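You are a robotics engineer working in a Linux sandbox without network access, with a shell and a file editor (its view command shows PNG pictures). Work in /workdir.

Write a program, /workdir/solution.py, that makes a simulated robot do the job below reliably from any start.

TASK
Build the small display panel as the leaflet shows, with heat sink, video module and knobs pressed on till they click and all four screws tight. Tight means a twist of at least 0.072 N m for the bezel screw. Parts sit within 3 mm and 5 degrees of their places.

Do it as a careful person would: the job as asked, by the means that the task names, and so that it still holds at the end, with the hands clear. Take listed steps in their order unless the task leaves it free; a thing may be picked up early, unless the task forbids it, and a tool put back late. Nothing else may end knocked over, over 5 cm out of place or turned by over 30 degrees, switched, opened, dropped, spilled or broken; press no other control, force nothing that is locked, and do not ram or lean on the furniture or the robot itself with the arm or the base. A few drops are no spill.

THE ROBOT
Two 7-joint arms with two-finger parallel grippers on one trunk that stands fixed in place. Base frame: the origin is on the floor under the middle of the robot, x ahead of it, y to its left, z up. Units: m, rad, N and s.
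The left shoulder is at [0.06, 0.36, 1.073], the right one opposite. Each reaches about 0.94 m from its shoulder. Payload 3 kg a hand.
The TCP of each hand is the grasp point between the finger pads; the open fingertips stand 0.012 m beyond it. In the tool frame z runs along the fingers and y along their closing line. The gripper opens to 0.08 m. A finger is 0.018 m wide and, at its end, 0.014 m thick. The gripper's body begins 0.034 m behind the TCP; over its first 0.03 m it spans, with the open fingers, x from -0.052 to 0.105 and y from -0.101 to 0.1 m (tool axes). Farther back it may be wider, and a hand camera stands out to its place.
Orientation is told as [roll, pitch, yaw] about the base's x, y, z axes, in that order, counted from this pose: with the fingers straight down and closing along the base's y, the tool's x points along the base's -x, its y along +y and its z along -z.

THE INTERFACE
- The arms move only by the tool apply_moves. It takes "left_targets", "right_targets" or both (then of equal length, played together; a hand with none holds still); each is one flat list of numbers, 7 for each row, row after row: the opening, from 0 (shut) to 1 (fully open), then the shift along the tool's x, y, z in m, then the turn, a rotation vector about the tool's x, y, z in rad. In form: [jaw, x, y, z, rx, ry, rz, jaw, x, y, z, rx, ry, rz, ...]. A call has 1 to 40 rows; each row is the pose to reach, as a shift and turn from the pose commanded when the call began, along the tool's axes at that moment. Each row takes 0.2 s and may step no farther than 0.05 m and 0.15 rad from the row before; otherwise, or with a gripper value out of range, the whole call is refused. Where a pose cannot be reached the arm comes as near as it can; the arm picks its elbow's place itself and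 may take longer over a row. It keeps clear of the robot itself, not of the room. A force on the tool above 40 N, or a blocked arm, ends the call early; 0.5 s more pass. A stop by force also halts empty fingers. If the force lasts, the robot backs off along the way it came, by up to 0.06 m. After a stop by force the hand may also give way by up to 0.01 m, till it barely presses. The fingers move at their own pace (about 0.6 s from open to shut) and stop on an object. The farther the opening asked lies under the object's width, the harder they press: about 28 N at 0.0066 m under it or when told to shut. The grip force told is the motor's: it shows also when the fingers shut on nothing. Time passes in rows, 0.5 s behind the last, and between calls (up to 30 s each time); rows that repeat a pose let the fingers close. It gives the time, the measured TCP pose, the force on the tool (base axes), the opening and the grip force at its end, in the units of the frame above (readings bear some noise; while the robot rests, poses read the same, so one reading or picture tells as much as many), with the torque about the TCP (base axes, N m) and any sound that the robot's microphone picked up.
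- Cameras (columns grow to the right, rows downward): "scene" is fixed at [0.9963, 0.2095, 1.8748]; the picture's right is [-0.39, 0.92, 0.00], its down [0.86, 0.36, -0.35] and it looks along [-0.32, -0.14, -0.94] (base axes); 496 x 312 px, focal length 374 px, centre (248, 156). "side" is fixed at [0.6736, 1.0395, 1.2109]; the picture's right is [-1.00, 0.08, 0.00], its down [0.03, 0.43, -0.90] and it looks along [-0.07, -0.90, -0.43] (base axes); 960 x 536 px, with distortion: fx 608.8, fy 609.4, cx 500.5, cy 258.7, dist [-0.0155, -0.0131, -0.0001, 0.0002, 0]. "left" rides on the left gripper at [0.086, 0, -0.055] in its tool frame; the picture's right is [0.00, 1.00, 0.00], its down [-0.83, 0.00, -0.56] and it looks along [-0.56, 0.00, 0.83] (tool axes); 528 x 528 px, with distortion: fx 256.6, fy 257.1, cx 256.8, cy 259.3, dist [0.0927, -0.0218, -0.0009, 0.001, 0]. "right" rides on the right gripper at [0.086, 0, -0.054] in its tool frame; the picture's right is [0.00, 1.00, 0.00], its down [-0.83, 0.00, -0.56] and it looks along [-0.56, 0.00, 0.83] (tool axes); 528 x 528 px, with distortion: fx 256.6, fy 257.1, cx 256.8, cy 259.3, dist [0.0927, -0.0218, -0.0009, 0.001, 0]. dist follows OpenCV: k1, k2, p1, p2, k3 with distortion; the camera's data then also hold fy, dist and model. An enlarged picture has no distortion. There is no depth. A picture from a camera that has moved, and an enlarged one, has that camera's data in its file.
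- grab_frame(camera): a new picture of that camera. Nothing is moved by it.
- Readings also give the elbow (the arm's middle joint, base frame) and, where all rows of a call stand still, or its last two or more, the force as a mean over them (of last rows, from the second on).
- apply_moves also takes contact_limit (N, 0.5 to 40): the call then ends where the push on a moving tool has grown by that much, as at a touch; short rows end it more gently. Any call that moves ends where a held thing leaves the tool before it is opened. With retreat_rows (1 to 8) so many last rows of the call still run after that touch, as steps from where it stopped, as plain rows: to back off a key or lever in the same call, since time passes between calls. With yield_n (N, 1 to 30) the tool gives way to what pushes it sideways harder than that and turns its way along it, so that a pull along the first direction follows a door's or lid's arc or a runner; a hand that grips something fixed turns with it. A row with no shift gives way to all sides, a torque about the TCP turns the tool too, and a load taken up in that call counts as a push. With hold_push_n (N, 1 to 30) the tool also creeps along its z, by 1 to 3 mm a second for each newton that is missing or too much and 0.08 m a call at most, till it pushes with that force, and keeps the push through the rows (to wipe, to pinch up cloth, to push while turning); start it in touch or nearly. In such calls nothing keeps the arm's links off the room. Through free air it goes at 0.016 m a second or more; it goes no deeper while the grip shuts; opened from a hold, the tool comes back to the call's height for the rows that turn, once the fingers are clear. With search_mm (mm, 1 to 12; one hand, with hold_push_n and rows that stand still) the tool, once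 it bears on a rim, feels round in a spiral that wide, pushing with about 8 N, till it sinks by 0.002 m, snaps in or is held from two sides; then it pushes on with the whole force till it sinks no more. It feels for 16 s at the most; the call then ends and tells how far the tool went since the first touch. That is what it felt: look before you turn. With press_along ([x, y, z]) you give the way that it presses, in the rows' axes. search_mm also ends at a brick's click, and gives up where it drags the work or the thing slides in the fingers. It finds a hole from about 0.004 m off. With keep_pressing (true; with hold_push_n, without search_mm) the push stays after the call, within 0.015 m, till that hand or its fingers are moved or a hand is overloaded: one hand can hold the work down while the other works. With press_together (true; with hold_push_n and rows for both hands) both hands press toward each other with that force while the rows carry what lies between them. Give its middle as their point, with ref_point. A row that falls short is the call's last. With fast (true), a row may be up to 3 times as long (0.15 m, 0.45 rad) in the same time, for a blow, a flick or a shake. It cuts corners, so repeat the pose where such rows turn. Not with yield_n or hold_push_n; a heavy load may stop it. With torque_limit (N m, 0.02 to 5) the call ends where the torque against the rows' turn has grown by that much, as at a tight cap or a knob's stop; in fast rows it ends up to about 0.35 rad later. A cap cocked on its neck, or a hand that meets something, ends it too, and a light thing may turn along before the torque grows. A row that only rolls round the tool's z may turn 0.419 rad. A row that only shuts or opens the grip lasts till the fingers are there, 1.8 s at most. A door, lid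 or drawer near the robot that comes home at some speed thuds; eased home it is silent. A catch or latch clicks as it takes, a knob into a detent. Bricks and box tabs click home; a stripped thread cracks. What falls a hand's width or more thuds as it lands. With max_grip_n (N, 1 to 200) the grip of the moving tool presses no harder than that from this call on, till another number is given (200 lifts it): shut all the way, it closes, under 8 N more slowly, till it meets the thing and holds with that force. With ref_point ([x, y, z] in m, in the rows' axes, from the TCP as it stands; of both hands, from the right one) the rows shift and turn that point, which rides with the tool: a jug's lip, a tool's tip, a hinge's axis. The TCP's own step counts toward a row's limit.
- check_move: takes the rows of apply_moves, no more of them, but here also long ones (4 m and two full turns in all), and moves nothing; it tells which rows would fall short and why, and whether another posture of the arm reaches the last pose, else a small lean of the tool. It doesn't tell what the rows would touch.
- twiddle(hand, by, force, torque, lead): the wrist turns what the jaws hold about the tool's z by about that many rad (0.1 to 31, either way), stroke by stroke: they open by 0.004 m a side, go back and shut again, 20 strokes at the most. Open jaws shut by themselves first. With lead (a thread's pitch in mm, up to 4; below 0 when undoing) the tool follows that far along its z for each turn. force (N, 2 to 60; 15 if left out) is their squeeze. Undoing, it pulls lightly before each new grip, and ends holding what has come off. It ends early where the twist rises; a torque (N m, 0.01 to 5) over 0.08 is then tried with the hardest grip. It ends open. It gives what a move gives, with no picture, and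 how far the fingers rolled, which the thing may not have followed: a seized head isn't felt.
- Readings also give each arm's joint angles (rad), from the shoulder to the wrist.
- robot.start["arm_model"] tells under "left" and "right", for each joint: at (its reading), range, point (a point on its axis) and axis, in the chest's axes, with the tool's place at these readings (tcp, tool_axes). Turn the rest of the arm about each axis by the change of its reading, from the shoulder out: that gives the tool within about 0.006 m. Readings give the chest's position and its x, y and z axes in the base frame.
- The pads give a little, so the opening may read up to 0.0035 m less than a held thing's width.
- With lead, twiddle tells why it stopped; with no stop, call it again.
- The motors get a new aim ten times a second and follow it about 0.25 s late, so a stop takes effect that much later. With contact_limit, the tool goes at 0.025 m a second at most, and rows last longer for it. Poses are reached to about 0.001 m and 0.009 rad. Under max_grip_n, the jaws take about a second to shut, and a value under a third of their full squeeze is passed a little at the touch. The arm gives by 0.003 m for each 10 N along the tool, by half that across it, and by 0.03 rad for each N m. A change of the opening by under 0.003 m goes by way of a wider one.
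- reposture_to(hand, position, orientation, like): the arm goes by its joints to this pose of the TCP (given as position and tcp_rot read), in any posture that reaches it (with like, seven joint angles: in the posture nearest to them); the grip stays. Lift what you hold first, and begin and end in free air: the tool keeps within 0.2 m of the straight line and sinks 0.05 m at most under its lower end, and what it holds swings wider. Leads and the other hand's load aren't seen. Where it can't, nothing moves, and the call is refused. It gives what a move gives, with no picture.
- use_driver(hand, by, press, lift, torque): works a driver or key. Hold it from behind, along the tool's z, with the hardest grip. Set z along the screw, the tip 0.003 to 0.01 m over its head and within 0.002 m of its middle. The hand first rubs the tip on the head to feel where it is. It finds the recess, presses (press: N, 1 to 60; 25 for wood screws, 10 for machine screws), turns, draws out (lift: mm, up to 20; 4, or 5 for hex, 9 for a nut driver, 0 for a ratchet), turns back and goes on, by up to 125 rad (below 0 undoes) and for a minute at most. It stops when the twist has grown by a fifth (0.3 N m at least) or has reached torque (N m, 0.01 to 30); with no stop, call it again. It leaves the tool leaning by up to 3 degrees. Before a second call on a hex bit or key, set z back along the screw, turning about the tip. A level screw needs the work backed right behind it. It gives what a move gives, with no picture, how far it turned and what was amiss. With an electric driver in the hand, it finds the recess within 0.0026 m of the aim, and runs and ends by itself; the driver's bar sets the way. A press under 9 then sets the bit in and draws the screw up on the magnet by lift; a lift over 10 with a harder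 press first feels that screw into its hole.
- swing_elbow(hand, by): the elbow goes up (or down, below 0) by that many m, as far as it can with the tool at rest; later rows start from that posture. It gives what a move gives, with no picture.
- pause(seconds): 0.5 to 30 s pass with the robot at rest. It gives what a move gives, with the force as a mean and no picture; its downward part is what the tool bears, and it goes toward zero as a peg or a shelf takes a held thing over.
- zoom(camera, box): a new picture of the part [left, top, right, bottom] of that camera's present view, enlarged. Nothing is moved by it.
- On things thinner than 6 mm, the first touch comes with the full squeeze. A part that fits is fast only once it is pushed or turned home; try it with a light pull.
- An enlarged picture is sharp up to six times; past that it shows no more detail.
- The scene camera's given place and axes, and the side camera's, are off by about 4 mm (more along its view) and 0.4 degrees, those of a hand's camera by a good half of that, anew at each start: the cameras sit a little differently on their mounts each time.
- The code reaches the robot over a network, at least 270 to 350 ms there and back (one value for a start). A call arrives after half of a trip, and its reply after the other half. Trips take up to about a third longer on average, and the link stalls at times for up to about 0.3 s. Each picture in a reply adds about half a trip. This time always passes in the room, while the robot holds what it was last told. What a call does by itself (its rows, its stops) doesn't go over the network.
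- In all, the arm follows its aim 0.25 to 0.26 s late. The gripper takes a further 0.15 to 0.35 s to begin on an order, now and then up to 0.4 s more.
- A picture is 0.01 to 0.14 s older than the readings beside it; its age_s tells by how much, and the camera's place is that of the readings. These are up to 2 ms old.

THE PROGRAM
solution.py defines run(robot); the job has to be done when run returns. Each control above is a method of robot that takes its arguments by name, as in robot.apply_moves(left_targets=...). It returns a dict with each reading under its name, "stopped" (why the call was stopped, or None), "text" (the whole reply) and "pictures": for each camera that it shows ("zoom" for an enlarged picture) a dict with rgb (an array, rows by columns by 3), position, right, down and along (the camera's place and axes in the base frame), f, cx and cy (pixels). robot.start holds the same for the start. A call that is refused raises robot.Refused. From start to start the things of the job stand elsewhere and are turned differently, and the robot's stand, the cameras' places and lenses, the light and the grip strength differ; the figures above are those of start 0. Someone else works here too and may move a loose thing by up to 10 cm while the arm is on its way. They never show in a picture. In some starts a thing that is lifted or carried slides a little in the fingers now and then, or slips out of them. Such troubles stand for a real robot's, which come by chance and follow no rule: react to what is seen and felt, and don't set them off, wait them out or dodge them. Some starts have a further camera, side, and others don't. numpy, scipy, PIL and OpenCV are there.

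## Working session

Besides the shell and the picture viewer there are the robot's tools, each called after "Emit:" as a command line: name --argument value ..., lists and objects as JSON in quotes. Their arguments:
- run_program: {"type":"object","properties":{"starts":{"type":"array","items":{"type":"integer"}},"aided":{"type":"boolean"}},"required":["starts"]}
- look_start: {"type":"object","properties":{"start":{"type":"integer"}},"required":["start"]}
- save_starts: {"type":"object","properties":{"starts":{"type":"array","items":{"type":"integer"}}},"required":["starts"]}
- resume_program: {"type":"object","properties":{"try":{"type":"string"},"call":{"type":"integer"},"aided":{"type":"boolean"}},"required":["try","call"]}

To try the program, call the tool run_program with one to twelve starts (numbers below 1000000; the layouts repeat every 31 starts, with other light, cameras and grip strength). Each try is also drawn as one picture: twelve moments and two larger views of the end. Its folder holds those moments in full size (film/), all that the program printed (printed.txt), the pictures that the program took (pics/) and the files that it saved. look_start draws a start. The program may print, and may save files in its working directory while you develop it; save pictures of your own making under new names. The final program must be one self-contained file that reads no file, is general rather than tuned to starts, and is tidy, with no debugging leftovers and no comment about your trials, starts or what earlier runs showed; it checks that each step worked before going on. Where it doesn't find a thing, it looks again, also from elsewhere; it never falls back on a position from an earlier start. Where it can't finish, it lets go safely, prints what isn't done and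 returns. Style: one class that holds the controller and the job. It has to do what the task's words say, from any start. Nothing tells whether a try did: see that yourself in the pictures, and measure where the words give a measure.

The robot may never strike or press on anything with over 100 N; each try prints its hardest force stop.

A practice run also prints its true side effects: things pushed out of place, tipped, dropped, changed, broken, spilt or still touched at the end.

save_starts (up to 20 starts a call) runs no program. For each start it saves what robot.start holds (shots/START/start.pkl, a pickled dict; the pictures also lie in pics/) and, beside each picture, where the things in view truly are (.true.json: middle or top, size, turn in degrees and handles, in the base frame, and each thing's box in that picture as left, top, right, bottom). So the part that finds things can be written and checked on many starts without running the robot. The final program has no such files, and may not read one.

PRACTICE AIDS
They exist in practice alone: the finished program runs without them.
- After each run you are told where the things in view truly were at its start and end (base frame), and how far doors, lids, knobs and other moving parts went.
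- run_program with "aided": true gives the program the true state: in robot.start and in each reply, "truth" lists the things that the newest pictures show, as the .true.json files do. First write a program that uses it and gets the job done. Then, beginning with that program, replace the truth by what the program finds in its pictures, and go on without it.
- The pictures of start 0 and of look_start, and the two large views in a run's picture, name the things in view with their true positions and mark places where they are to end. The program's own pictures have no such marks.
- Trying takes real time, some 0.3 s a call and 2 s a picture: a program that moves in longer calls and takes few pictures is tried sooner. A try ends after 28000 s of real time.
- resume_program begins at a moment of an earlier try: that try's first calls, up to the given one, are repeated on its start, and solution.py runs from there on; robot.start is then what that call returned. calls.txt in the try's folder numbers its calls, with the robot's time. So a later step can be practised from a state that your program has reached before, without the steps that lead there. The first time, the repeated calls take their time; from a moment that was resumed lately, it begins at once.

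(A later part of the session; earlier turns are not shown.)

View /workdir/runs/046_start174/film.png

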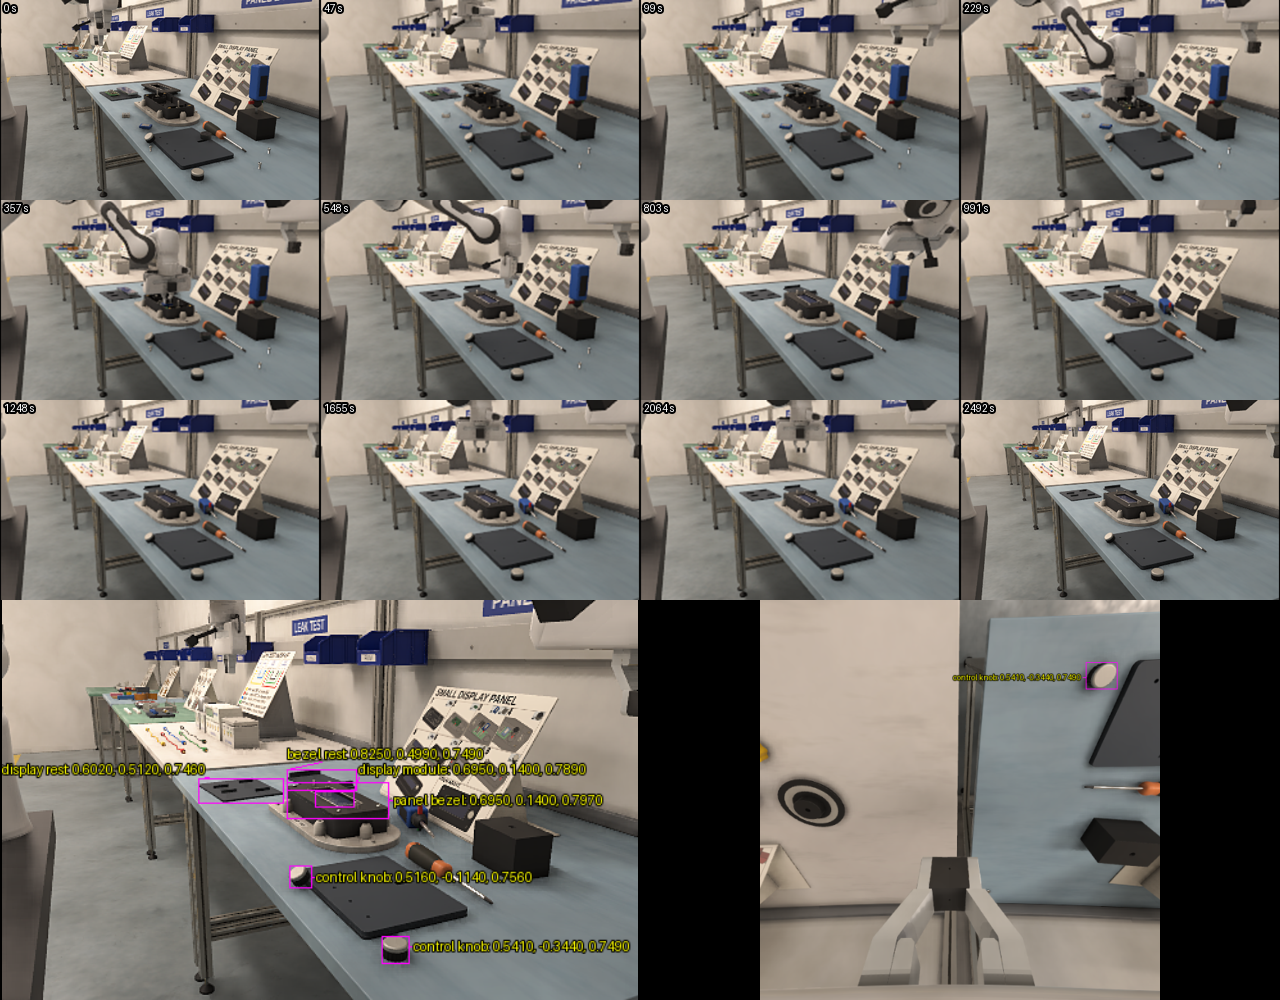

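```bash
cd /workdir; wc -l src/*.py; cat src/e_builder.py | sed -n 1,520p
```

```text
  135 src/a_geometry.py
  189 src/b_shapes.py
  297 src/c_vision.py
  270 src/d_planning.py
  839 src/e_builder.py
 1730 total


# ---------------------------------------------------------------- the controller and the job

SMALL = {"sink": 0.6, "video": 0.6, "speaker": 0.7, "knob": 0.65, "screw": 0.52}  # least quality of a fit
LARGE = {  # where each is looked for first, in the housing's frame, with the height of its middle
    "leaflet": (0, 300, 126), "holder": (300, 100, 21), "tray": (300, 0, -8.5), "screwdriver": (300, 0, -1),
    "rest": (-300, 0, -12), "board": (-300, 0, 4), "display": (-300, 0, 3.6), "bezel": (-300, 0, 8),
}
LEANS = {  # how each may lie, from the likely to the unlikely
    **dict.fromkeys(SMALL, [(0, 15, 30), (90, 180), (45, 60, 75, 105, 120, 135, 150, 165)]),
    **dict.fromkeys(("board", "display", "bezel"), [(0,), (10, 22), (35,)]),
    "screw": [(0, 25, 78), (90, 180), (45, 63, 105, 120, 150)], "driver": [(0,), (85, 95), (15, 70, 110)],
}
STATIONS = [(-330, -85), (-330, 60), (-50, 60), (-30, -85), (220, -85), (200, 60), (460, 60), (480, -85)]
SURFACES = ("tray", "rest", "stand", "holder", "nest", "housing", "board", "display", "bezel")
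SURE = 3.5  # evidence that no look-alike reaches
AWKWARD = 14  # the effort of a plan from which on a better one is sought
CEILING = BENCH + 450
RELAXED = [-0.35, 0.1, 0.0, 2.1, 0.0, 0.95, -0.35]  # joint angles of a parked arm
TILE = [107, 5, 407, 305]
TORQUE = 0.15  # N m, twice what counts as tight
SCREW_HOME = 35.2  # height of a tight screw's tip in the housing
PRESSED_HOME = {"sink": 24.9, "video": 25.7, "knob": 66.6}  # height of a clicked part's top in the housing
GUIDED = ("screw", "knob")  # once sunk, these are centred by their hole or shaft


class PanelBuilder:
    """A step that goes wrong raises RuntimeError; it is then tried again from what the cameras show."""

    def __init__(self, robot):
        self.robot = robot
        self.reading = robot.start
        self.aim = {hand: self.tool(hand) for hand in HANDS}
        self.jaw = {hand: 80.0 for hand in HANDS}
        self.lens = {hand: robot.start["pictures"][hand] for hand in HANDS}
        self.camera = {hand: inv(self.tool(hand)) @ make_view(self.lens[hand], hand, pose()).told for hand in HANDS}
        self.mount = {hand: pose() for hand in HANDS}
        self.things = []
        self.lost = {}
        self.surveys = 0
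        self.clicks = 0
        self.panel = None
        self.driver_home = None

    # ------------------------------------------------------------ what is where

    def tool(self, hand):
        roll, pitch, yaw = np.degrees(self.reading[f"{hand}_tcp_rot"])
        return pose(*1000 * np.array(self.reading[f"{hand}_position"]), yaw, pitch, roll) @ DOWN

    def opening(self, hand):
        return 1000 * self.reading[f"{hand}_gripper_width"]

    def each(self, kind):
        return [thing for thing in self.things if thing.kind == kind]

    def load(self, hand):
        return next((thing for thing in self.things if thing.hand == hand), None)

    def lose(self, part, how):
        self.things = [thing for thing in self.things if thing is not part]
        self.lost[part.kind] = np.array(part.trail[-8:] + [middle(part)])
        raise RuntimeError(f"the {part.kind} {how}")

    def others(self, but):
        return [thing for thing in self.things if thing is not but]

    def near(self, part):
        return [thing for thing in self.others(part) if distance(thing, middle(part)[None], 250)[0] < 250]

    def arm(self, hand):
        return arm_parts(hand, self.tool(hand), self.opening(hand))

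    def scene(self, hand):
        """All that a hand has to keep clear of."""
        return [thing for thing in self.things if thing.hand != hand] + self.arm(other_hand(hand))

    def screens(self, hand, but):
        """All that may hide a thing from a hand's camera."""
        return self.others(but) + self.arm(hand)[:2] + self.arm(other_hand(hand))

    # ------------------------------------------------------------ moving

    def rows(self, hand, poses):
        values, before = [], np.zeros(3)
        for frame in poses:
            shift, turn = np.split(difference(pose(), inv(self.aim[hand]) @ frame), 2)
            before = min(turn, turn - 2 * np.pi * unit(turn), key=lambda same: norm(same - before))
            values += [min(self.jaw[hand] / 80, 1), *shift / 1000, *before]
        return {f"{hand}_targets": [float(value) for value in values]}

    def send(self, hand, poses, **options):
        """Runs the poses as rows, keeps track of the commanded pose, and tells why they stopped."""
        for first in range(0, len(poses), 40):
            part, start = poses[first:first + 40], self.aim[hand]
            self.reading = self.robot.apply_moves(**self.rows(hand, part), **options)
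            stopped, tool = self.reading["stopped"], self.tool(hand)
            way, error = difference(start, part[-1]), difference(part[-1], tool)
            if stopped or "hold_push_n" in options or norm(error[:3]) > 6:
                self.aim[hand] = tool
            elif norm(self.reading[f"{hand}_ft_force"]) > 5:
                self.aim[hand] = part[-1]
            else:
                self.aim[hand] = nudged(part[-1], error * min(0.8, 0.25 + norm(way[:3]) / 400))
            dropped, clicked = "left the tool" in (stopped or ""), "snap" in str(self.reading.get("heard"))
            self.clicks += clicked
            if load := self.load(hand):
                done = np.argmin([norm(frame[:3, 3] - tool[:3, 3]) for frame in part]) + 1
                load.trail += [carry(frame @ load.held, load.form.middle) for frame in part[:done]]
                load.pose = tool @ load.held
                load.fast |= clicked
                if dropped or self.opening(hand) < 3:
                    self.lose(load, "slipped out of the fingers")
            elif dropped:  # late news of a slip that is already known
                return self.send(hand, poses[first:], **options)
            if stopped:
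                return stopped
        return ""

    def move(self, hand, goal):
        if self.send(hand, between(self.aim[hand], goal, 15, 5) + [goal] * 2):
            raise RuntimeError(f"the {hand} hand was stopped")

    def feel(self, hand, goal, force, step=2.0):
        """Moves slowly towards goal, and tells whether the hand met something."""
        return bool(self.send(hand, between(self.aim[hand], goal, step, 3) + [goal], contact_limit=force))

    def set_jaw(self, hand, opening):
        self.jaw[hand] = opening
        self.send(hand, [self.aim[hand]])

    def room(self, hand, tool, scene, limit):
        load = self.load(hand)
        movers = arm_parts(hand, tool, max(self.jaw[hand], self.opening(hand)))
        return clearance(movers + ([make_thing(load.kind, tool @ load.held)] if load else []), scene, limit)

    def climb(self, hand, course, scene):
        """How high a hand must be at each stance of a course, if it never goes down again."""
        level, levels = course[0, 2], []
        for values in course:
            tool = tool_pose(hand, values)
            while level < CEILING and self.room(hand, shifted(tool, (level - values[2]) * Z), scene, 14) < 14:
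                level += 8
            levels.append(level)
        return np.array(levels[1:] + [level])

    def route(self, hand, goal):
        """A clear way to goal, or None. A load is kept low, so that it cannot fall far."""
        scene, load = self.scene(hand), self.load(hand)
        start, end = stance(hand, self.aim[hand]), stance(hand, goal)
        for pull in (0, 70, 160):
            half = (start + end) / 2
            half[:3] += pull * heading(bearing(SHOULDERS[hand] - half[:3]))
            course = np.vstack([start, glide([start, half, end], 0.5)])
            there, back = self.climb(hand, course, scene), self.climb(hand, course[::-1], scene)[::-1]
            low, top = np.minimum(there, back), max(there[-1], back[0])
            straight = np.maximum(low, np.linspace(there[0], back[-1], len(low)))
            for levels in (low, straight, top + 50) if load else (straight, low, top + 50):
                course[:, 2] = levels
                way = [tool_pose(hand, values) for values in glide([start, *course, end], 0.55 if load else 1)] + [goal]
                if (low.max() < CEILING and all(norm(wrist(hand, tool)) < 719 for tool in way)
                        and all(self.room(hand, tool, scene, 1) > 0 for tool in way) and self.reaches(hand, way)):
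                    return way
        return None

    def reaches(self, hand, way):
        sparse = way[::-(len(way) // 30 + 1)][::-1]
        return "fall short" not in self.robot.check_move(**self.rows(hand, sparse))["text"]

    def follow(self, hand, way):
        if way is None:
            raise RuntimeError(f"the {hand} hand has no clear way")
        stopped = any(self.send(hand, leg) for leg in np.array_split(way, len(way) // 20 + 1))
        if not stopped and 6 < offset(self.tool(hand), way[-1]) < 30:
            self.move(hand, way[-1])
        if stopped or offset(self.tool(hand), way[-1]) > 6:
            raise RuntimeError(f"the {hand} hand did not arrive")

    def travel(self, hand, goal):
        way = self.route(hand, goal)
        if way is None and self.wound_up(hand):
            self.park(hand)
            way = self.route(hand, goal)
        self.follow(hand, way)

    def wound_up(self, hand):
        """Whether the shoulder joints have turned against each other, which takes away from their range."""
        return abs(self.reading[f"{hand}_joint angles"][2]) > 1

    def park(self, hand):
        goal = pose(600, 1.55 * SHOULDERS[hand][1], HIGH) @ DOWN
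        if offset(self.aim[hand], goal) > 20:
            self.follow(hand, self.route(hand, goal))
        if self.wound_up(hand):
            position, orientation = (list(self.reading[f"{hand}_{name}"]) for name in ("position", "tcp_rot"))
            self.reading = self.robot.reposture_to(hand=hand, position=position, orientation=orientation, like=RELAXED)
            self.aim[hand] = self.tool(hand)

    def make_ready(self, hand):
        self.park(other_hand(hand))
        if self.wound_up(hand):
            self.park(hand)

    def take_hand(self, place):
        """The hand nearer to a place; the other makes way."""
        hand = min(HANDS, key=lambda name: norm(place - SHOULDERS[name]) + norm(place - self.aim[name][:3, 3]) / 4)
        self.make_ready(hand)
        return hand

    # ------------------------------------------------------------ looking

    def picture(self, hand, box):
        reply = self.robot.zoom(camera=hand, box=[int(value) for value in box])
        return make_view(reply["pictures"]["zoom"], hand, self.mount[hand])

    def zoom(self, hand, points, margin):
        """An enlarged picture of the points and of margin mm around them."""
        lens = self.lens[hand]
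        full = min(lens["rgb"].shape[:2])
        local = carry(inv(self.tool(hand) @ self.camera[hand] @ self.mount[hand]), np.atleast_2d(points))
        flat = np.vstack([(local[:, :2] + by) / local[:, 2:].clip(1) for by in (-margin, margin)]).clip(-1.1, 1.1)
        flat *= 1 + lens["dist"][0] * (flat ** 2).sum(1, keepdims=True)
        pixels = (flat * lens["f"] + [lens["cx"], lens["cy"]]).clip(0, full)
        size = int(max(np.ptp(pixels, axis=0).max(), full / 6))
        corner = np.rint((pixels.min(0) + pixels.max(0) - size) / 2).clip(0, full - size)
        return self.picture(hand, [*corner, *(corner + size)])

    def face(self, hand, place, radius, span, but=None, views=(), apart=28):
        """Brings a camera to where it sees the place, from another side than in the views, if it can."""
        scene = self.scene(hand)
        screens = [thing for thing in scene if thing is not but]
        now = stance(hand, self.aim[hand])

        def suits(tool):
            sight = carry(tool, EYE) - place
            return (all(angle(sight, view.pose[:3, 3] - place) > apart for view in views)
                    and in_sight(tool, place, radius, screens))

        def effort(cost, tool):
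            return cost + strain(hand, tool) + norm((stance(hand, tool) - now) / [300, 300, 300, 90, 90, 120])

        if suits(self.aim[hand]) and 0.6 < norm(carry(self.aim[hand], EYE) - place) / span < 1.7:
            return True
        options = sorted(((effort(*option), option[1]) for option in viewpoints(place, span)), key=lambda pair: pair[0])
        for cost, tool in options:
            if cost < np.inf and suits(tool) and self.room(hand, tool, scene, 25) > 24:
                if way := self.route(hand, tool):
                    self.follow(hand, way)
                    return True
        return False

    def close_up(self, hand, points, margin, but=None):
        """An enlarged picture with the other known small parts painted out, lest they be taken for the one sought."""
        view = self.zoom(hand, points, margin)
        decoys = [part for part in self.others(but) if part.kind in SMALL and not self.concealed(part, view)]
        mask = (covered(view, decoys) & ~covered(view, [but] if but else [])).astype(np.uint8)
        view.image = cv2.inpaint(view.image.astype(np.uint8), mask, 2, cv2.INPAINT_TELEA).astype(np.float32)
        return view

    def concealed(self, part, view):
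        points = carry(part.pose, part.form.skin)
        return np.any([hidden(thing, points, view.pose[:3, 3]) for thing in self.others(part)], 0).mean() > 0.85

    def views_of(self, hand, thing, margin):
        """Pictures of a thing from two sides, as far as the hand can get them."""
        views, points = [], carry(thing.pose, thing.form.skin)
        top = np.r_[middle(thing)[:2], points[:, 2].max()]
        radius, span = min(0.7 * thing.form.radius, 15), min(140 + thing.form.radius, 230)
        while len(views) < 2 and any(self.face(hand, top, size, span, thing, views) for size in (radius, 0)):
            views.append(self.close_up(hand, points, margin, thing))
        return views

    def credit(self, kind, found, but=None):
        """The evidence of a fit, or none where that would put the thing into something else or into mid-air."""
        part, scene = make_thing(kind, found.pose), self.others(but)
        depth = -min(distance(thing, middle(part)[None], 0)[0] for thing in scene)
        sunk = depth > min(part.form.radius / 5, 4.5) or clearance([part], [], 0) < -7
        afloat = clearance([part], scene, 21) > min(0.45 * part.form.radius, 20)
        known = kind in SMALL and any(norm(middle(part) - middle(twin)) < 9 for twin in scene if twin.kind in SMALL)
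        rim = kind == "bezel" and offset(part.pose, shifted(self.panel, 27 * Z)) < 10  # the housing has its outline
        return 0 if sunk or afloat or known or rim else found.evidence

    def look(self, hand, part):
        """Measures a part's pose from two sides, and returns the evidence for it: 0 if it is not there."""
        views, screens, fits = self.views_of(hand, part, 22), self.screens(hand, part), []
        if not views:
            return 0
        for leans in LEANS[part.kind]:
            frames = [part.pose] + attitudes(part.form, middle(part), leans)
            fits.append(locate(part.form, views, frames, 20, (20, 20, 5), screens))
            found = max(fits, key=lambda each: self.credit(part.kind, each, part))
            if found.quality > 0.8:
                break
        if found.quality < 0.53 or self.credit(part.kind, found, part) < 1.8:
            return 0
        backwards = part.kind in ONE_WAY and found.pose[:3, 0] @ self.panel[:3, 0] < 0
        part.pose, part.trail = found.pose @ pose(yaw=180 * backwards), []
        ground = [thing for thing in self.others(part) if thing.kind in SURFACES and tilt(part.pose) > 45]
        part.pose = shifted(part.pose, min(-clearance([part], ground, 0), 2.5) * Z)
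        return found.evidence

    def find_housing(self):
        """Finds the housing, and calibrates both cameras on it from above all that stands on the bench."""
        form = SHAPES["housing"]
        for place in ([720, 60, BENCH + 44], [720, -150, BENCH + 44], [720, 270, BENCH + 44]):
            hand = self.take_hand(place)
            self.travel(hand, pose(place[0] - 20, place[1], HIGH + 40) @ DOWN)
            frames = [frame @ pose(yaw=180) for frame in attitudes(form, np.array(place), [0])]
            views = [self.picture(hand, [40, 0, 480, 440])]
            found = sweep(form, views, frames, 170)
            if locate(form, views, heights(found.pose, 4), 20, (20, 5, 0.5)).quality > 0.7:
                break
        else:
            raise RuntimeError("the housing is not to be seen")
        housing, unknown, matches = make_thing("housing", found.pose), make_thing("unknown", found.pose), []
        self.things = [unknown]
        for hand, end in zip(HANDS, (-30, 30)):
            self.park(other_hand(hand))
            views = []
            while len(views) < 4 and self.face(hand, carry(housing.pose, [end, 0, 39]), 0, 330, unknown, views, 33):
                views.append(self.zoom(hand, carry(housing.pose, form.skin), 8))
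                screens = self.screens(hand, unknown)
                found = locate(form, views[-1:], heights(housing.pose, 4), 24, (20, 5, 0.5), screens)
                if found.quality > 0.7:
                    matches.append(match_edges(form, found.pose, views[-1], 0.8, screens))
            if sum(match.view.hand == hand for match in matches) < 2:
                raise RuntimeError(f"the {hand} camera shows the housing too badly")
        frame, self.mount = calibrate(housing.pose, matches)
        self.panel = housing.pose = pose(*frame[:3, 3], bearing(frame[:3, 0]))
        self.things = [housing, make_thing("nest", self.panel)]
        return True

    def tile(self, place):
        """A picture of the bench from high over a place."""
        hand = self.take_hand(place)
        out = (place - SHOULDERS[hand])[:2]
        self.travel(hand, pose(*SHOULDERS[hand][:2] + unit(out) * min(norm(out), 765), HIGH) @ DOWN)
        return self.picture(hand, TILE)

    def missing(self, kinds):
        return [kind for kind in kinds if len(self.each(kind)) < (len(RECIPES[kind].seats) if kind in SMALL else 1)]

    def find_large(self, kind, tiles, centre):
        form = SHAPES[kind]
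        frames = attitudes(form, centre, [87 if kind == "screwdriver" else 0])
        if kind == "leaflet":
            frames = [frame for frame in frames if frame[:3, 1] @ self.panel[:3, 1] > 0.7]
        near = sorted(tiles, key=lambda tile: abs((tile.pose[:3, 3] - centre) @ self.panel[:3, 0]))[:4]
        found = sweep(form, near, frames, 200)
        if found.quality > (0.65 if kind in RECIPES else 0.5) and found.evidence > 1:
            self.things.append(make_thing(kind, found.pose))
            if kind == "holder":
                self.driver_home = shifted(found.pose, 6 * Z)
                self.things.append(make_thing("driver", self.driver_home))
            if kind == "bezel" and not self.each("stand"):
                self.things.append(make_thing("stand", found.pose))

    def find_small(self, tiles):
        """Looks closely at each speck in the tiles, till no small part is missing."""
        spots = [(score, place, tile) for tile in tiles for score, place in specks(tile, self.things)]
        spots = sorted(spots, key=lambda spot: (spot[0] < 0.22, spot[1][1] if spot[0] >= 0.22 else -spot[0]))
        empty = []
        for _, place, tile in spots:
            if not self.missing(SMALL) or len(empty) > 12:
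                break
            known = [(onto_level(tile, middle(part), place[2]), part.form.radius + 3)
                     for part in self.things if part.kind in SMALL]
            if all(norm(place - centre) > radius for centre, radius in known + empty) and not self.identify(place):
                empty.append((place, 12))

    def identify(self, place):
        hand = self.take_hand(place)
        if not self.face(hand, place + 8 * Z, 6, 210):
            return False
        view, screens = self.close_up(hand, place, 45), self.screens(hand, None)
        spots = [np.r_[place[:2], patch[2]] for patch in self.patches(place, 20)]
        for kind in self.missing(SMALL):
            windows = [Record(view=view, screens=screens, spot=spot, reach=SHAPES[kind].radius + 4) for spot in spots]
            fits = [self.recognise(kind, window, sum(LEANS[kind][:self.surveys], ())) for window in windows]
            found = max(fits, key=lambda each: self.credit(kind, each))
            if found.quality > SMALL[kind] and self.credit(kind, found) > 1.5:
                self.things.append(make_thing(kind, found.pose))
                return True
        return False

    def survey(self):
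        """Looks over the whole bench, each time from other places, for all that has not been found."""
        shift = min(self.surveys, 1) * heading(137 * self.surveys) * [110, 45, 0]
        self.surveys += 1
        tiles = [self.tile(carry(self.panel, [x, y, 0] + shift)) for x, y in STATIONS]
        for side in (1, 0, -1):
            for kind in self.missing(LARGE):
                self.find_large(kind, tiles, carry(self.panel, np.multiply(LARGE[kind], [side, 1, 1])))
        if self.missing(("leaflet", "holder")):
            raise RuntimeError("the tall things on the bench are not all to be seen")
        self.find_small(tiles)

    def patches(self, place, reach):
        """A spot on each broad surface that lies within reach of a place."""
        spread = np.linspace(-reach, reach, 7)
        points = np.stack(np.meshgrid(place[0] + spread, place[1] + spread, BENCH + np.arange(0, 72, 1.5)), -1)
        filled = np.any([distance(thing, points, 1) < 0.7 for thing in self.things if thing.kind in SURFACES], 0)
        tops = (filled * points[..., 2]).max(2).clip(BENCH)
        return [np.r_[np.median(points[tops == top, 0, :2], 0), top] for top in np.unique(tops)[::-1]
                if (tops == top).sum() > 5]

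    def windows(self, form, trail):
        """Pictures of patches of the bench and of what stands on it, ever farther from a trail."""
        pitch = min(4 * form.radius, 70)
        grid = [np.median(trail, 0)[:2] + pitch * np.array(by) for by in product(range(-8, 9), repeat=2)]
        offs = [norm(trail[:, :2] - place, axis=1) for place in grid]
        for place in ranked((-off.min() - off.mean(), place) for off, place in zip(offs, grid) if off.min() < 140):
            for patch in self.patches(place, pitch / 2):
                hand, spot, reach = self.take_hand(patch), np.r_[place, patch[2]], 0.6 * pitch
                if self.face(hand, patch + 8 * Z, 0, 120 + 3 * min(form.radius, 50)):
                    view = self.close_up(hand, spot + 8 * Z, reach + form.radius + 5)
                    yield Record(view=view, screens=self.screens(hand, None), spot=spot, reach=reach)

    def recognise(self, kind, window, leans):
        form = SHAPES[kind]
        frames = [resting(form, frame, window.spot) for frame in attitudes(form, window.spot, leans)]
        return locate(form, [window.view], frames, window.reach, (20, form.radius / 5, 5), window.screens)

    def suspects(self, kind, trail):
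        """Poses in which a lost thing may be: nearby as it may well lie, then in any way, then anywhere."""
        likely, possible, unlikely = LEANS[kind]
        windows = []
        if kind == "driver":
            yield self.driver_home
        for window in self.windows(SHAPES[kind], trail):
            windows.append(window)
            if self.credit(kind, found := self.recognise(kind, window, likely + possible)) > 1.2:
                yield found.pose
        fits = [self.recognise(kind, window, likely + possible + unlikely) for window in windows]
        yield from ranked((found.evidence, found.pose) for found in fits if self.credit(kind, found) > 0)[:16]
        known = len(self.each(kind))
        self.survey()
        for part in self.each(kind)[known:]:
            self.things = self.others(part)
            yield part.pose

    def hunt(self, kind):
        """Looks for a thing that has fallen or was moved. A doubtful find counts only if there is no better one."""
        finds = []
        for frame in self.suspects(kind, self.lost[kind]):
            part = make_thing(kind, frame)
            if all(norm(middle(part) - middle(tried)) > 8 for _, tried in finds):
                self.things.append(part)
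                finds.append((self.look(self.take_hand(middle(part)), part), self.things.pop()))
                if finds[-1][0] > SURE:
                    break
                part.trail = list(self.lost[kind])
        if self.missing([kind]):
            self.things += ranked(find for find in finds if find[0])[:1]
        del self.lost[kind]

    def fetch(self, kind, rank=lambda thing: 0):
        """The loose thing of a kind that ranks first, newly measured."""
        if kind in self.lost:
            self.hunt(kind)
        if all(thing.fitted for thing in self.each(kind)):
            self.survey()
        loose = [thing for thing in self.each(kind) if not thing.fitted]
        if not loose:
            raise RuntimeError(f"no loose {kind} is to be seen")
        part = min(loose, key=rank)
        hand = self.take_hand(middle(part))
        if not self.look(hand, part):
            self.lose(part, "is not where it was")
        if distance(self.each("housing")[0], middle(part)[None], 20)[0] < 20:
            covered_up = any(bezel.fitted or bezel is part for bezel in self.each("bezel"))
            self.gauge(hand, "bezel" if covered_up else "housing")
        return part

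    def gauge(self, hand, kind):
        """Measures how the panel has shifted in its nest, by the housing or by a part fitted to it."""
        base = self.each(kind)[0]
        seat = RECIPES[kind].seats[0] if kind in RECIPES else pose()
        view = self.zoom(hand, carry(self.panel @ seat, base.form.skin), 5)
        guesses = [self.panel @ seat @ pose(x, y) for x, y in ((0, 0), *product((-1.5, 1.5), repeat=2))]
        found = best_fit(base.form, guesses, [view], (2, 0.3, 0.05), self.screens(hand, base), 2)
        if found.quality < 0.6 or found.evidence < 2.5:
            return
        frame = found.pose @ inv(seat)
        panel = pose(*frame[:2, 3], self.panel[2, 3], bearing(frame[:3, 0]))
        for thing in self.things:
            if thing.fitted or thing.kind == "housing":
                thing.pose = panel @ inv(self.panel) @ thing.pose
        self.panel = panel

    # ------------------------------------------------------------ handling

    def plan(self, part, *errands, grips=None):
        """The best hand and grip to bring a part to one place of each errand, or None."""
        scene, best, bound = self.others(part), None, np.inf
        for grip, hand in product(grips or RECIPES[part.kind].grips, HANDS):
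            base = grip.cost + norm(middle(part) - SHOULDERS[hand]) / 200
            cost, start = best_place(hand, alike(part, part.pose, base), grip.frame, grip.gape, self.things, bound)
            for places in errands:
                if cost < bound:
                    cost += best_place(hand, places, grip.frame, grip.width + 3, scene, bound - cost)[0]
            if cost < bound and not snag(hand, start @ grip.frame, grip, scene):
                bound, best = cost, Record(hand=hand, grip=grip, start=start, effort=cost - 4 * len(errands))
        return best

    def plan_hard(self, part, *errands):
        """The same, but where the usual grips won't do, with others that suit just the way in which the part lies."""
        if (plan := self.plan(part, *errands)) and plan.effort < AWKWARD:
            return plan
        steps, near = RECIPES[part.kind], self.near(part)
        quarters = range(0, 360, 360 // (part.form.fold or 4))
        grips = [contrive(hand, part, flank, turn, near) for hand, flank, turn in product(HANDS, steps.faces, quarters)]
        return self.plan(part, *errands, grips=grips + steps.grips)

    def spare_places(self, part):
        """Ways to set a part down for a new grip, at the freest spots in front of the housing."""
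        scene, level = self.others(part), BENCH - self.panel[2, 3]
        spots = carry(self.panel, [[x, -160, level] for x in range(-300, 301, 25)])
        rooms = np.min([distance(thing, spots + 5 * Z, 60 + part.form.radius) for thing in scene], 0)
```

```bash
cd /workdir; sed -n 520,840p src/e_builder.py
```

```text
        rooms = np.min([distance(thing, spots + 5 * Z, 60 + part.form.radius) for thing in scene], 0)
        merits = rooms - norm(spots - middle(part), axis=1) / 30
        return [(cost + (merits.max() - merits[i]) / 10, frame)
                for i in np.argsort(-merits)[:3] for cost, frame in rests(part, spots[i])
                if part.kind in SMALL or clearance([make_thing(part.kind, shifted(frame, 3 * Z))], scene, 3) > 2]

    def pick(self, part, plan):
        if plan is None:
            raise RuntimeError(f"no hand can grip the {part.kind}")
        hand, grip, form = plan.hand, plan.grip, part.form
        closing = (plan.start @ grip.frame)[:3, 1]
        up = unit(Z - closing[2] * closing)
        self.make_ready(hand)
        self.jaw[hand] = grip.gape
        self.travel(hand, shifted(plan.start @ grip.frame, 45 * up))
        screens = self.screens(hand, part)
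        view = self.zoom(hand, carry(part.pose, form.edges[:, :3]), 6)
        guesses = [part.pose] + search(form, [view], [part.pose], 3, 1)
        found = best_fit(form, guesses, [view], (2, 0.1, 0.3), screens)
        if found.quality < 0.4 and len(seen_edges(form, part.pose, view, screens)) > 40:
            raise RuntimeError(f"the {part.kind} has moved")
        start = shifted(plan.start, (carry(found.pose, form.middle) - middle(part)) * [1, 1, 0])
        if self.feel(hand, start @ grip.frame, 4, 4) and difference(start @ grip.frame, self.tool(hand))[2] > 2:
            raise RuntimeError(f"the fingers met something at the {part.kind}")
        self.close_on(part, hand, grip, start)
        self.move(hand, shifted(self.aim[hand], (84 if part.kind == "driver" else 18) * up))

    def close_on(self, part, hand, grip, start):
        self.set_jaw(hand, 0)
        if not -4.5 < self.opening(hand) - grip.width < 2.5:
            raise RuntimeError(f"the fingers missed the {part.kind}")
        if norm(self.reading[f"{hand}_ft_force"]) > 6:
            raise RuntimeError(f"the fingers caught something beside the {part.kind}")
        held = inv(grip.frame)  # the pads centre the part and turn it flat against them
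        part.held = nudged(held, difference(held, inv(self.tool(hand)) @ start) * [1, 0, 1, 0, 1, 0])
        part.hand, part.fast = hand, False

    def has_slid(self, part):
        """Looks whether a part has slid in the fingers, and takes that into account."""
        tool, screens = self.tool(part.hand), self.screens(part.hand, part)
        views = [self.zoom(part.hand, carry(part.pose, part.form.edges[:, :3]), 10)]
        found = fit(part.form, part.pose, views, (2, 2, 5), screens)
        if found.quality < 0.75:
            slides = product((0, -3, 3), (0, -3, 3), (0, -7, 7))
            guesses = [tool @ pose(x, 0, z, pitch=pitch) @ part.held for x, z, pitch in slides]
            found = best_fit(part.form, guesses, views, (2, 2, 5), screens, max(1.5, 2 * part.form.grain))
        shift = carry(found.pose, part.form.middle) - middle(part)
        turned = angle(part.pose[:3, 2], found.pose[:3, 2]) > 1.5 + 70 / part.form.radius
        if found.evidence < 3 or norm(shift * [1, 1, 0.6]) < 1.4 and not turned:
            return False
        part.pose = found.pose if turned or part.kind not in SMALL else shifted(part.pose, shift)
        part.held = inv(tool) @ part.pose
        return True

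    def hover(self, part, places, height):
        """Carries a part over the best of the places, which it returns."""
        for _ in range(3):
            jaw, scene = self.opening(part.hand) + 4, self.others(part)
            place = best_place(part.hand, places, inv(part.held), jaw, scene, leeway=3)[1]
            if place is None:
                raise RuntimeError(f"the {part.kind} is held badly")
            self.travel(part.hand, shifted(place @ inv(part.held), height * Z))
            if not self.has_slid(part):
                break
        return place

    def touch(self, hand, goal, jaw=0):
        """Lowers the empty fingers towards goal, and tells whether they met something."""
        self.make_ready(hand)
        self.set_jaw(hand, jaw)
        self.travel(hand, shifted(goal, 22 * Z))
        return self.feel(hand, goal, 3)

    def press(self, hand, force, axis=Z, rows=None, **options):
        along = [float(value) for value in -axis @ self.aim[hand][:3, :3]]
        return self.send(hand, rows or [self.aim[hand]] * 8, hold_push_n=force, press_along=along, **options)

    def insert(self, part, goal, steps, spiral):
        """Lowers the hand to goal, feels for the way in where the part sticks, and tells whether it found it."""
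        hand, force = part.hand, max(steps.push, 8)

        def proud():
            return 0 if part.fast or not steps.entry else difference(goal, self.tool(hand))[2]

        self.move(hand, shifted(goal, (steps.entry + 2) * Z))
        self.feel(hand, shifted(goal, -(2 if steps.push else 4) * Z), 3, 1.2)
        if steps.push:
            self.press(hand, force)
        if (stuck := proud()) > 2:
            self.press(hand, force, search_mm=spiral)
            if proud() > 2:
                self.press(hand, force if steps.push else 4)
        return proud() < max(5, stuck - 3)

    def put(self, part, places, steps=recipe([], entry=0), spiral=3):
        """Sets the held part on its place and lets go. Where it does not go in, aims anew and feels wider."""
        hand = part.hand
        seat = inv(self.panel) @ self.hover(part, places, steps.entry + 14)
        above = self.aim[hand]
        if steps.base:
            self.gauge(hand, steps.base)
        if self.insert(part, self.panel @ seat @ inv(part.held), steps, spiral) or spiral > 5:
            self.release(hand)
        else:
            self.move(hand, above)
            self.put(part, places, steps, spiral + 2)

    def release(self, hand):
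        if load := self.load(hand):
            load.hand = None
        self.set_jaw(hand, self.jaw[hand] or self.opening(hand) + 5)
        self.move(hand, shifted(self.aim[hand], 35 * Z))

    # ------------------------------------------------------------ fitting parts

    def seated(self, part, seat):
        places = [frame for _, frame in alike(part, seat)]
        error = min((difference(frame, part.pose) for frame in places), key=lambda step: abs(step[5]))
        if part.fast or part.kind in GUIDED:
            return norm(error[:2]) < 0.6 * part.form.radius and abs(error[2]) < 4.5 and tilt(part.pose) < 12
        return (norm(error[:2]) < 3 and -3.5 < error[2] < (3 if RECIPES[part.kind].push else 1.8)
                and tilt(part.pose) < 1 + 60 / part.form.radius
                and (abs(np.degrees(error[5])) < 4 or not part.form.fold))

    def press_home(self, part):
        """Presses a seated part with the shut fingertips, harder where it has not clicked yet."""
        if plan := self.plan(part):
            hand, clicks = plan.hand, self.clicks
            self.touch(hand, plan.start @ plan.grip.frame)
            self.press(hand, RECIPES[part.kind].push * (0.7 if part.fast else 2))
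            top = BENCH + clearance(self.arm(hand)[:2], [], np.inf) - self.panel[2, 3]
            part.fast |= self.clicks > clicks or abs(top - PRESSED_HOME[part.kind]) < 0.8
            self.move(hand, shifted(self.aim[hand], 35 * Z))

    def drag(self, part):
        """Draws a part that no hand can grip a little way, with a fingertip on its top."""
        best = min((stroke(hand, part, self.near(part)) for hand in HANDS), key=lambda each: each.effort)
        if best.room < 0 or not self.touch(best.hand, shifted(best.start, -5 * Z), best.jaw):
            self.lose(part, "is not to be got at")
        hand, start = best.hand, self.aim[best.hand]
        self.press(hand, 3, rows=[start] * 3 + between(start, shifted(start, best.shift), 3, 3))
        part.pose = shifted(part.pose, best.shift)
        self.move(hand, shifted(self.aim[hand], 35 * Z))

    def set_aside(self, part):
        """Moves a part to a free spot, turning it upright or towards that."""
        places = self.spare_places(part)
        if plan := self.plan_hard(part, places):
            self.pick(part, plan)
            self.put(part, places)
        else:
            self.drag(part)

    def free_cramped(self):
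        """Moves out a screw or knob that no hand could get at once the bezel is on, till there is none."""
        for kind in list(self.lost):
            self.hunt(kind)
        present, parts = self.things, self.each("screw") + self.each("knob")
        self.things = present + [make_thing(kind, self.panel @ seat)
                                 for kind in ("display", "bezel", "screw") for seat in RECIPES[kind].seats]
        cramped = next((part for part in parts if not (plan := self.plan_hard(part)) or plan.effort > AWKWARD), None)
        self.things = present
        if cramped:
            self.set_aside(self.fetch(cramped.kind, lambda thing: thing is not cramped))
        return not cramped

    def take_stock(self):
        """Finds all parts, with up to three surveys, and makes them easy to get at."""
        self.survey()
        if self.missing(RECIPES) and self.surveys < 3:
            return False
        self.persist(self.free_cramped)
        return True

    def install(self, kind):
        """Brings a part to a free seat, by way of the bench where it needs a new grip, or finds it seated."""
        steps = RECIPES[kind]
        seats = [self.panel @ seat for seat in steps.seats]
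        seats = [seat for seat in seats if all(offset(twin.pose, seat) > 9 for twin in self.each(kind) if twin.fitted)]
        part = self.fetch(kind, lambda thing: min(offset(thing.pose, seat) for seat in seats) * (9 + tilt(thing.pose)))
        if self.seated(part, nearest := min(seats, key=lambda seat: offset(part.pose, seat))):
            if kind in GUIDED:
                part.pose = shifted(nearest, difference(nearest, part.pose)[:3] / 2)
            if steps.push:
                self.press_home(part)
            part.fitted = part.fast or not steps.push
            return part.fitted
        places = []
        for seat, drop in product(seats, (0, 2, 4) if kind == "screw" else [0]):
            in_front = seat[0, 3] < self.panel[0, 3] - 20  # the seats behind are filled first
            places += alike(part, shifted(seat, drop * Z), 2 * drop + 4 * in_front)
        if plan := (self.plan if steps.push else self.plan_hard)(part, places):
            self.pick(part, plan)
            self.put(part, places, steps)
        else:
            self.set_aside(part)
        return False

    # ------------------------------------------------------------ driving screws

    def take_driver(self):
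        """Grips the driver so that it gets to all screws, and back over its holder with reach to spare."""
        if held := [driver for driver in self.each("driver") if driver.hand]:
            return held[0]
        driver = self.fetch("driver")
        way_back = alike(driver, shifted(self.driver_home, 10 * X + 84 * Z)) + alike(driver, self.driver_home, 3)
        plan = self.plan(driver, way_back, *(bit_places(screw) for screw in self.each("screw") if not screw.fast))
        if plan and tilt(driver.pose) < 10:
            self.driver_home = pose(*plan.start[:3, 3], bearing(plan.start[:3, 0]))
        self.pick(driver, plan)
        return driver

    def sight(self, driver, screw):
        """Looks at bit and screw with the free hand, and tells where the driver's tip has to go."""
        helper = other_hand(driver.hand)
        views = self.views_of(helper, screw, 32)
        if not views:
            raise RuntimeError("there is no view of the screw")
        screens = [thing for thing in self.screens(helper, screw) if thing is not driver]
        head = locate(screw.form, views, heights(screw.pose, 1.5), 5, (5, 5, 3), screens)
        bit = locate(SHAPES["bit"], views, heights(driver.pose, 2), 12, (5, 5, 1), screens)
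        if head.quality < 0.45 or bit.quality < 0.6:
            raise RuntimeError("the bit is not to be seen over the screw")
        screw.pose = head.pose
        return carry(screw.pose, screw.form.high * Z) + difference(bit.pose, driver.pose)[:3]

    def set_bit(self, driver, recess):
        """Lowers the bit till it touches, and again where it has landed off the middle."""
        hand, axis = driver.hand, driver.pose[:3, 2]
        goal = shifted(self.tool(hand), recess - driver.pose[:3, 3])
        for tolerance in (0.7, 0.8, 1.0, 1.2, 1.4):
            self.move(hand, shifted(goal, 4 * axis))
            touched = self.feel(hand, shifted(goal, -8 * axis), 2.5, 1)
            miss = np.cross(axis, np.cross(recess - driver.pose[:3, 3], axis))
            if touched and norm(miss) < tolerance:
                return
            goal = shifted(goal, 0.6 * miss)
        raise RuntimeError("the bit does not land in the screw")

    def tighten(self, seat):
        """The driver runs while it is pushed; the wrist's slight turn sets the axis whose twist is watched."""
        screw = min(self.each("screw"), key=lambda thing: offset(self.panel @ seat, thing.pose))
        driver = self.take_driver()
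        hand, helper = driver.hand, other_hand(driver.hand)
        self.park(helper)
        self.hover(driver, sparing_reach(driver, bit_places(screw), 9, 710), 9)
        self.set_bit(driver, self.sight(driver, screw))
        axis = driver.pose[:3, 2]
        rows = [nudged(self.aim[hand], np.r_[0, 0, 0, -0.001 * row * axis]) for row in range(1, 41)]
        twisted = "torque grew" in self.press(hand, 12, axis, rows, torque_limit=TORQUE)
        eased = driver.pose @ pose(yaw=7) @ inv(driver.held)  # a bit under twist would lift the panel
        self.move(hand, eased)
        self.move(hand, shifted(eased, 16 * axis))
        view, home = self.zoom(helper, middle(screw), 18), self.panel[2, 3] + SCREW_HOME
        guesses = [pose(*screw.pose[:2, 3], home + rise) for rise in np.arange(-1, 5, 0.7)]
        found = best_fit(screw.form, guesses, [view], (0.3, 1, 1), self.screens(helper, screw), 1.2)
        if found.quality > 0.4:
            screw.pose, screw.fast = found.pose, twisted and found.pose[2, 3] < home + 1.7
        return screw.fast

    def stow_driver(self):
        driver = self.each("driver")[0] if any(self.load(hand) for hand in HANDS) else self.fetch("driver")
        if not driver.hand and offset(driver.pose, self.driver_home) < 10 and tilt(driver.pose) < 8:
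            return True
        driver = self.take_driver()
        self.park(other_hand(driver.hand))
        places = sparing_reach(driver, holder_places(driver.hand, self.driver_home), 84, 715)
        self.put(driver, places, RECIPES["driver"])
        return False

    # ------------------------------------------------------------ the job

    def recover(self):
        """After a setback, sets a held part down and draws the hands back. The driver stays in its hand."""
        for hand in HANDS:
            load = self.load(hand)
            close = self.room(hand, self.aim[hand], self.scene(hand), 10) < 10
            if close and load:
                self.move(hand, shifted(self.aim[hand], 30 * Z))
            elif close:
                self.release(hand)
            if load and load.kind != "driver":
                self.put(load, self.spare_places(load))

    def persist(self, step, *arguments, tries=24):
        """Repeats a step till it finds its work done, and tells whether it did. Three vain surveys end it early."""
        surveys = self.surveys
        for _ in range(tries):
            try:
                self.recover()
                if step(*arguments):
                    return True
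            except (RuntimeError, ValueError, self.robot.Refused) as setback:
                print(f"Setback: {setback}")
                if self.surveys >= surveys + 3:
                    break
        return False

    def clear_hands(self):
        for hand in sorted(HANDS, key=lambda name: not self.load(name)):
            if self.load(hand):
                self.stow_driver()
            self.park(hand)
        return True

    def build(self):
        jobs = [("find the housing", self.find_housing), ("find the parts", self.take_stock)]
        for kind, steps in RECIPES.items():
            jobs += [(f"fit {kind} {i + 1}", self.install, kind) for i in range(len(steps.seats))]
            if kind == "screw":
                jobs += [(f"tighten screw {i}", self.tighten, seat) for i, seat in enumerate(steps.seats, 1)]
                jobs += [("put the driver back", self.stow_driver)]
        while jobs and self.persist(*jobs[0][1:]):
            jobs.pop(0)
        undone = [job[0] for job in jobs] + ["clear the hands"] * (not self.persist(self.clear_hands, tries=3))
        print("Not done: " + ", ".join(undone) if undone else "The panel is built.")


def run(robot):
    PanelBuilder(robot).build()
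```

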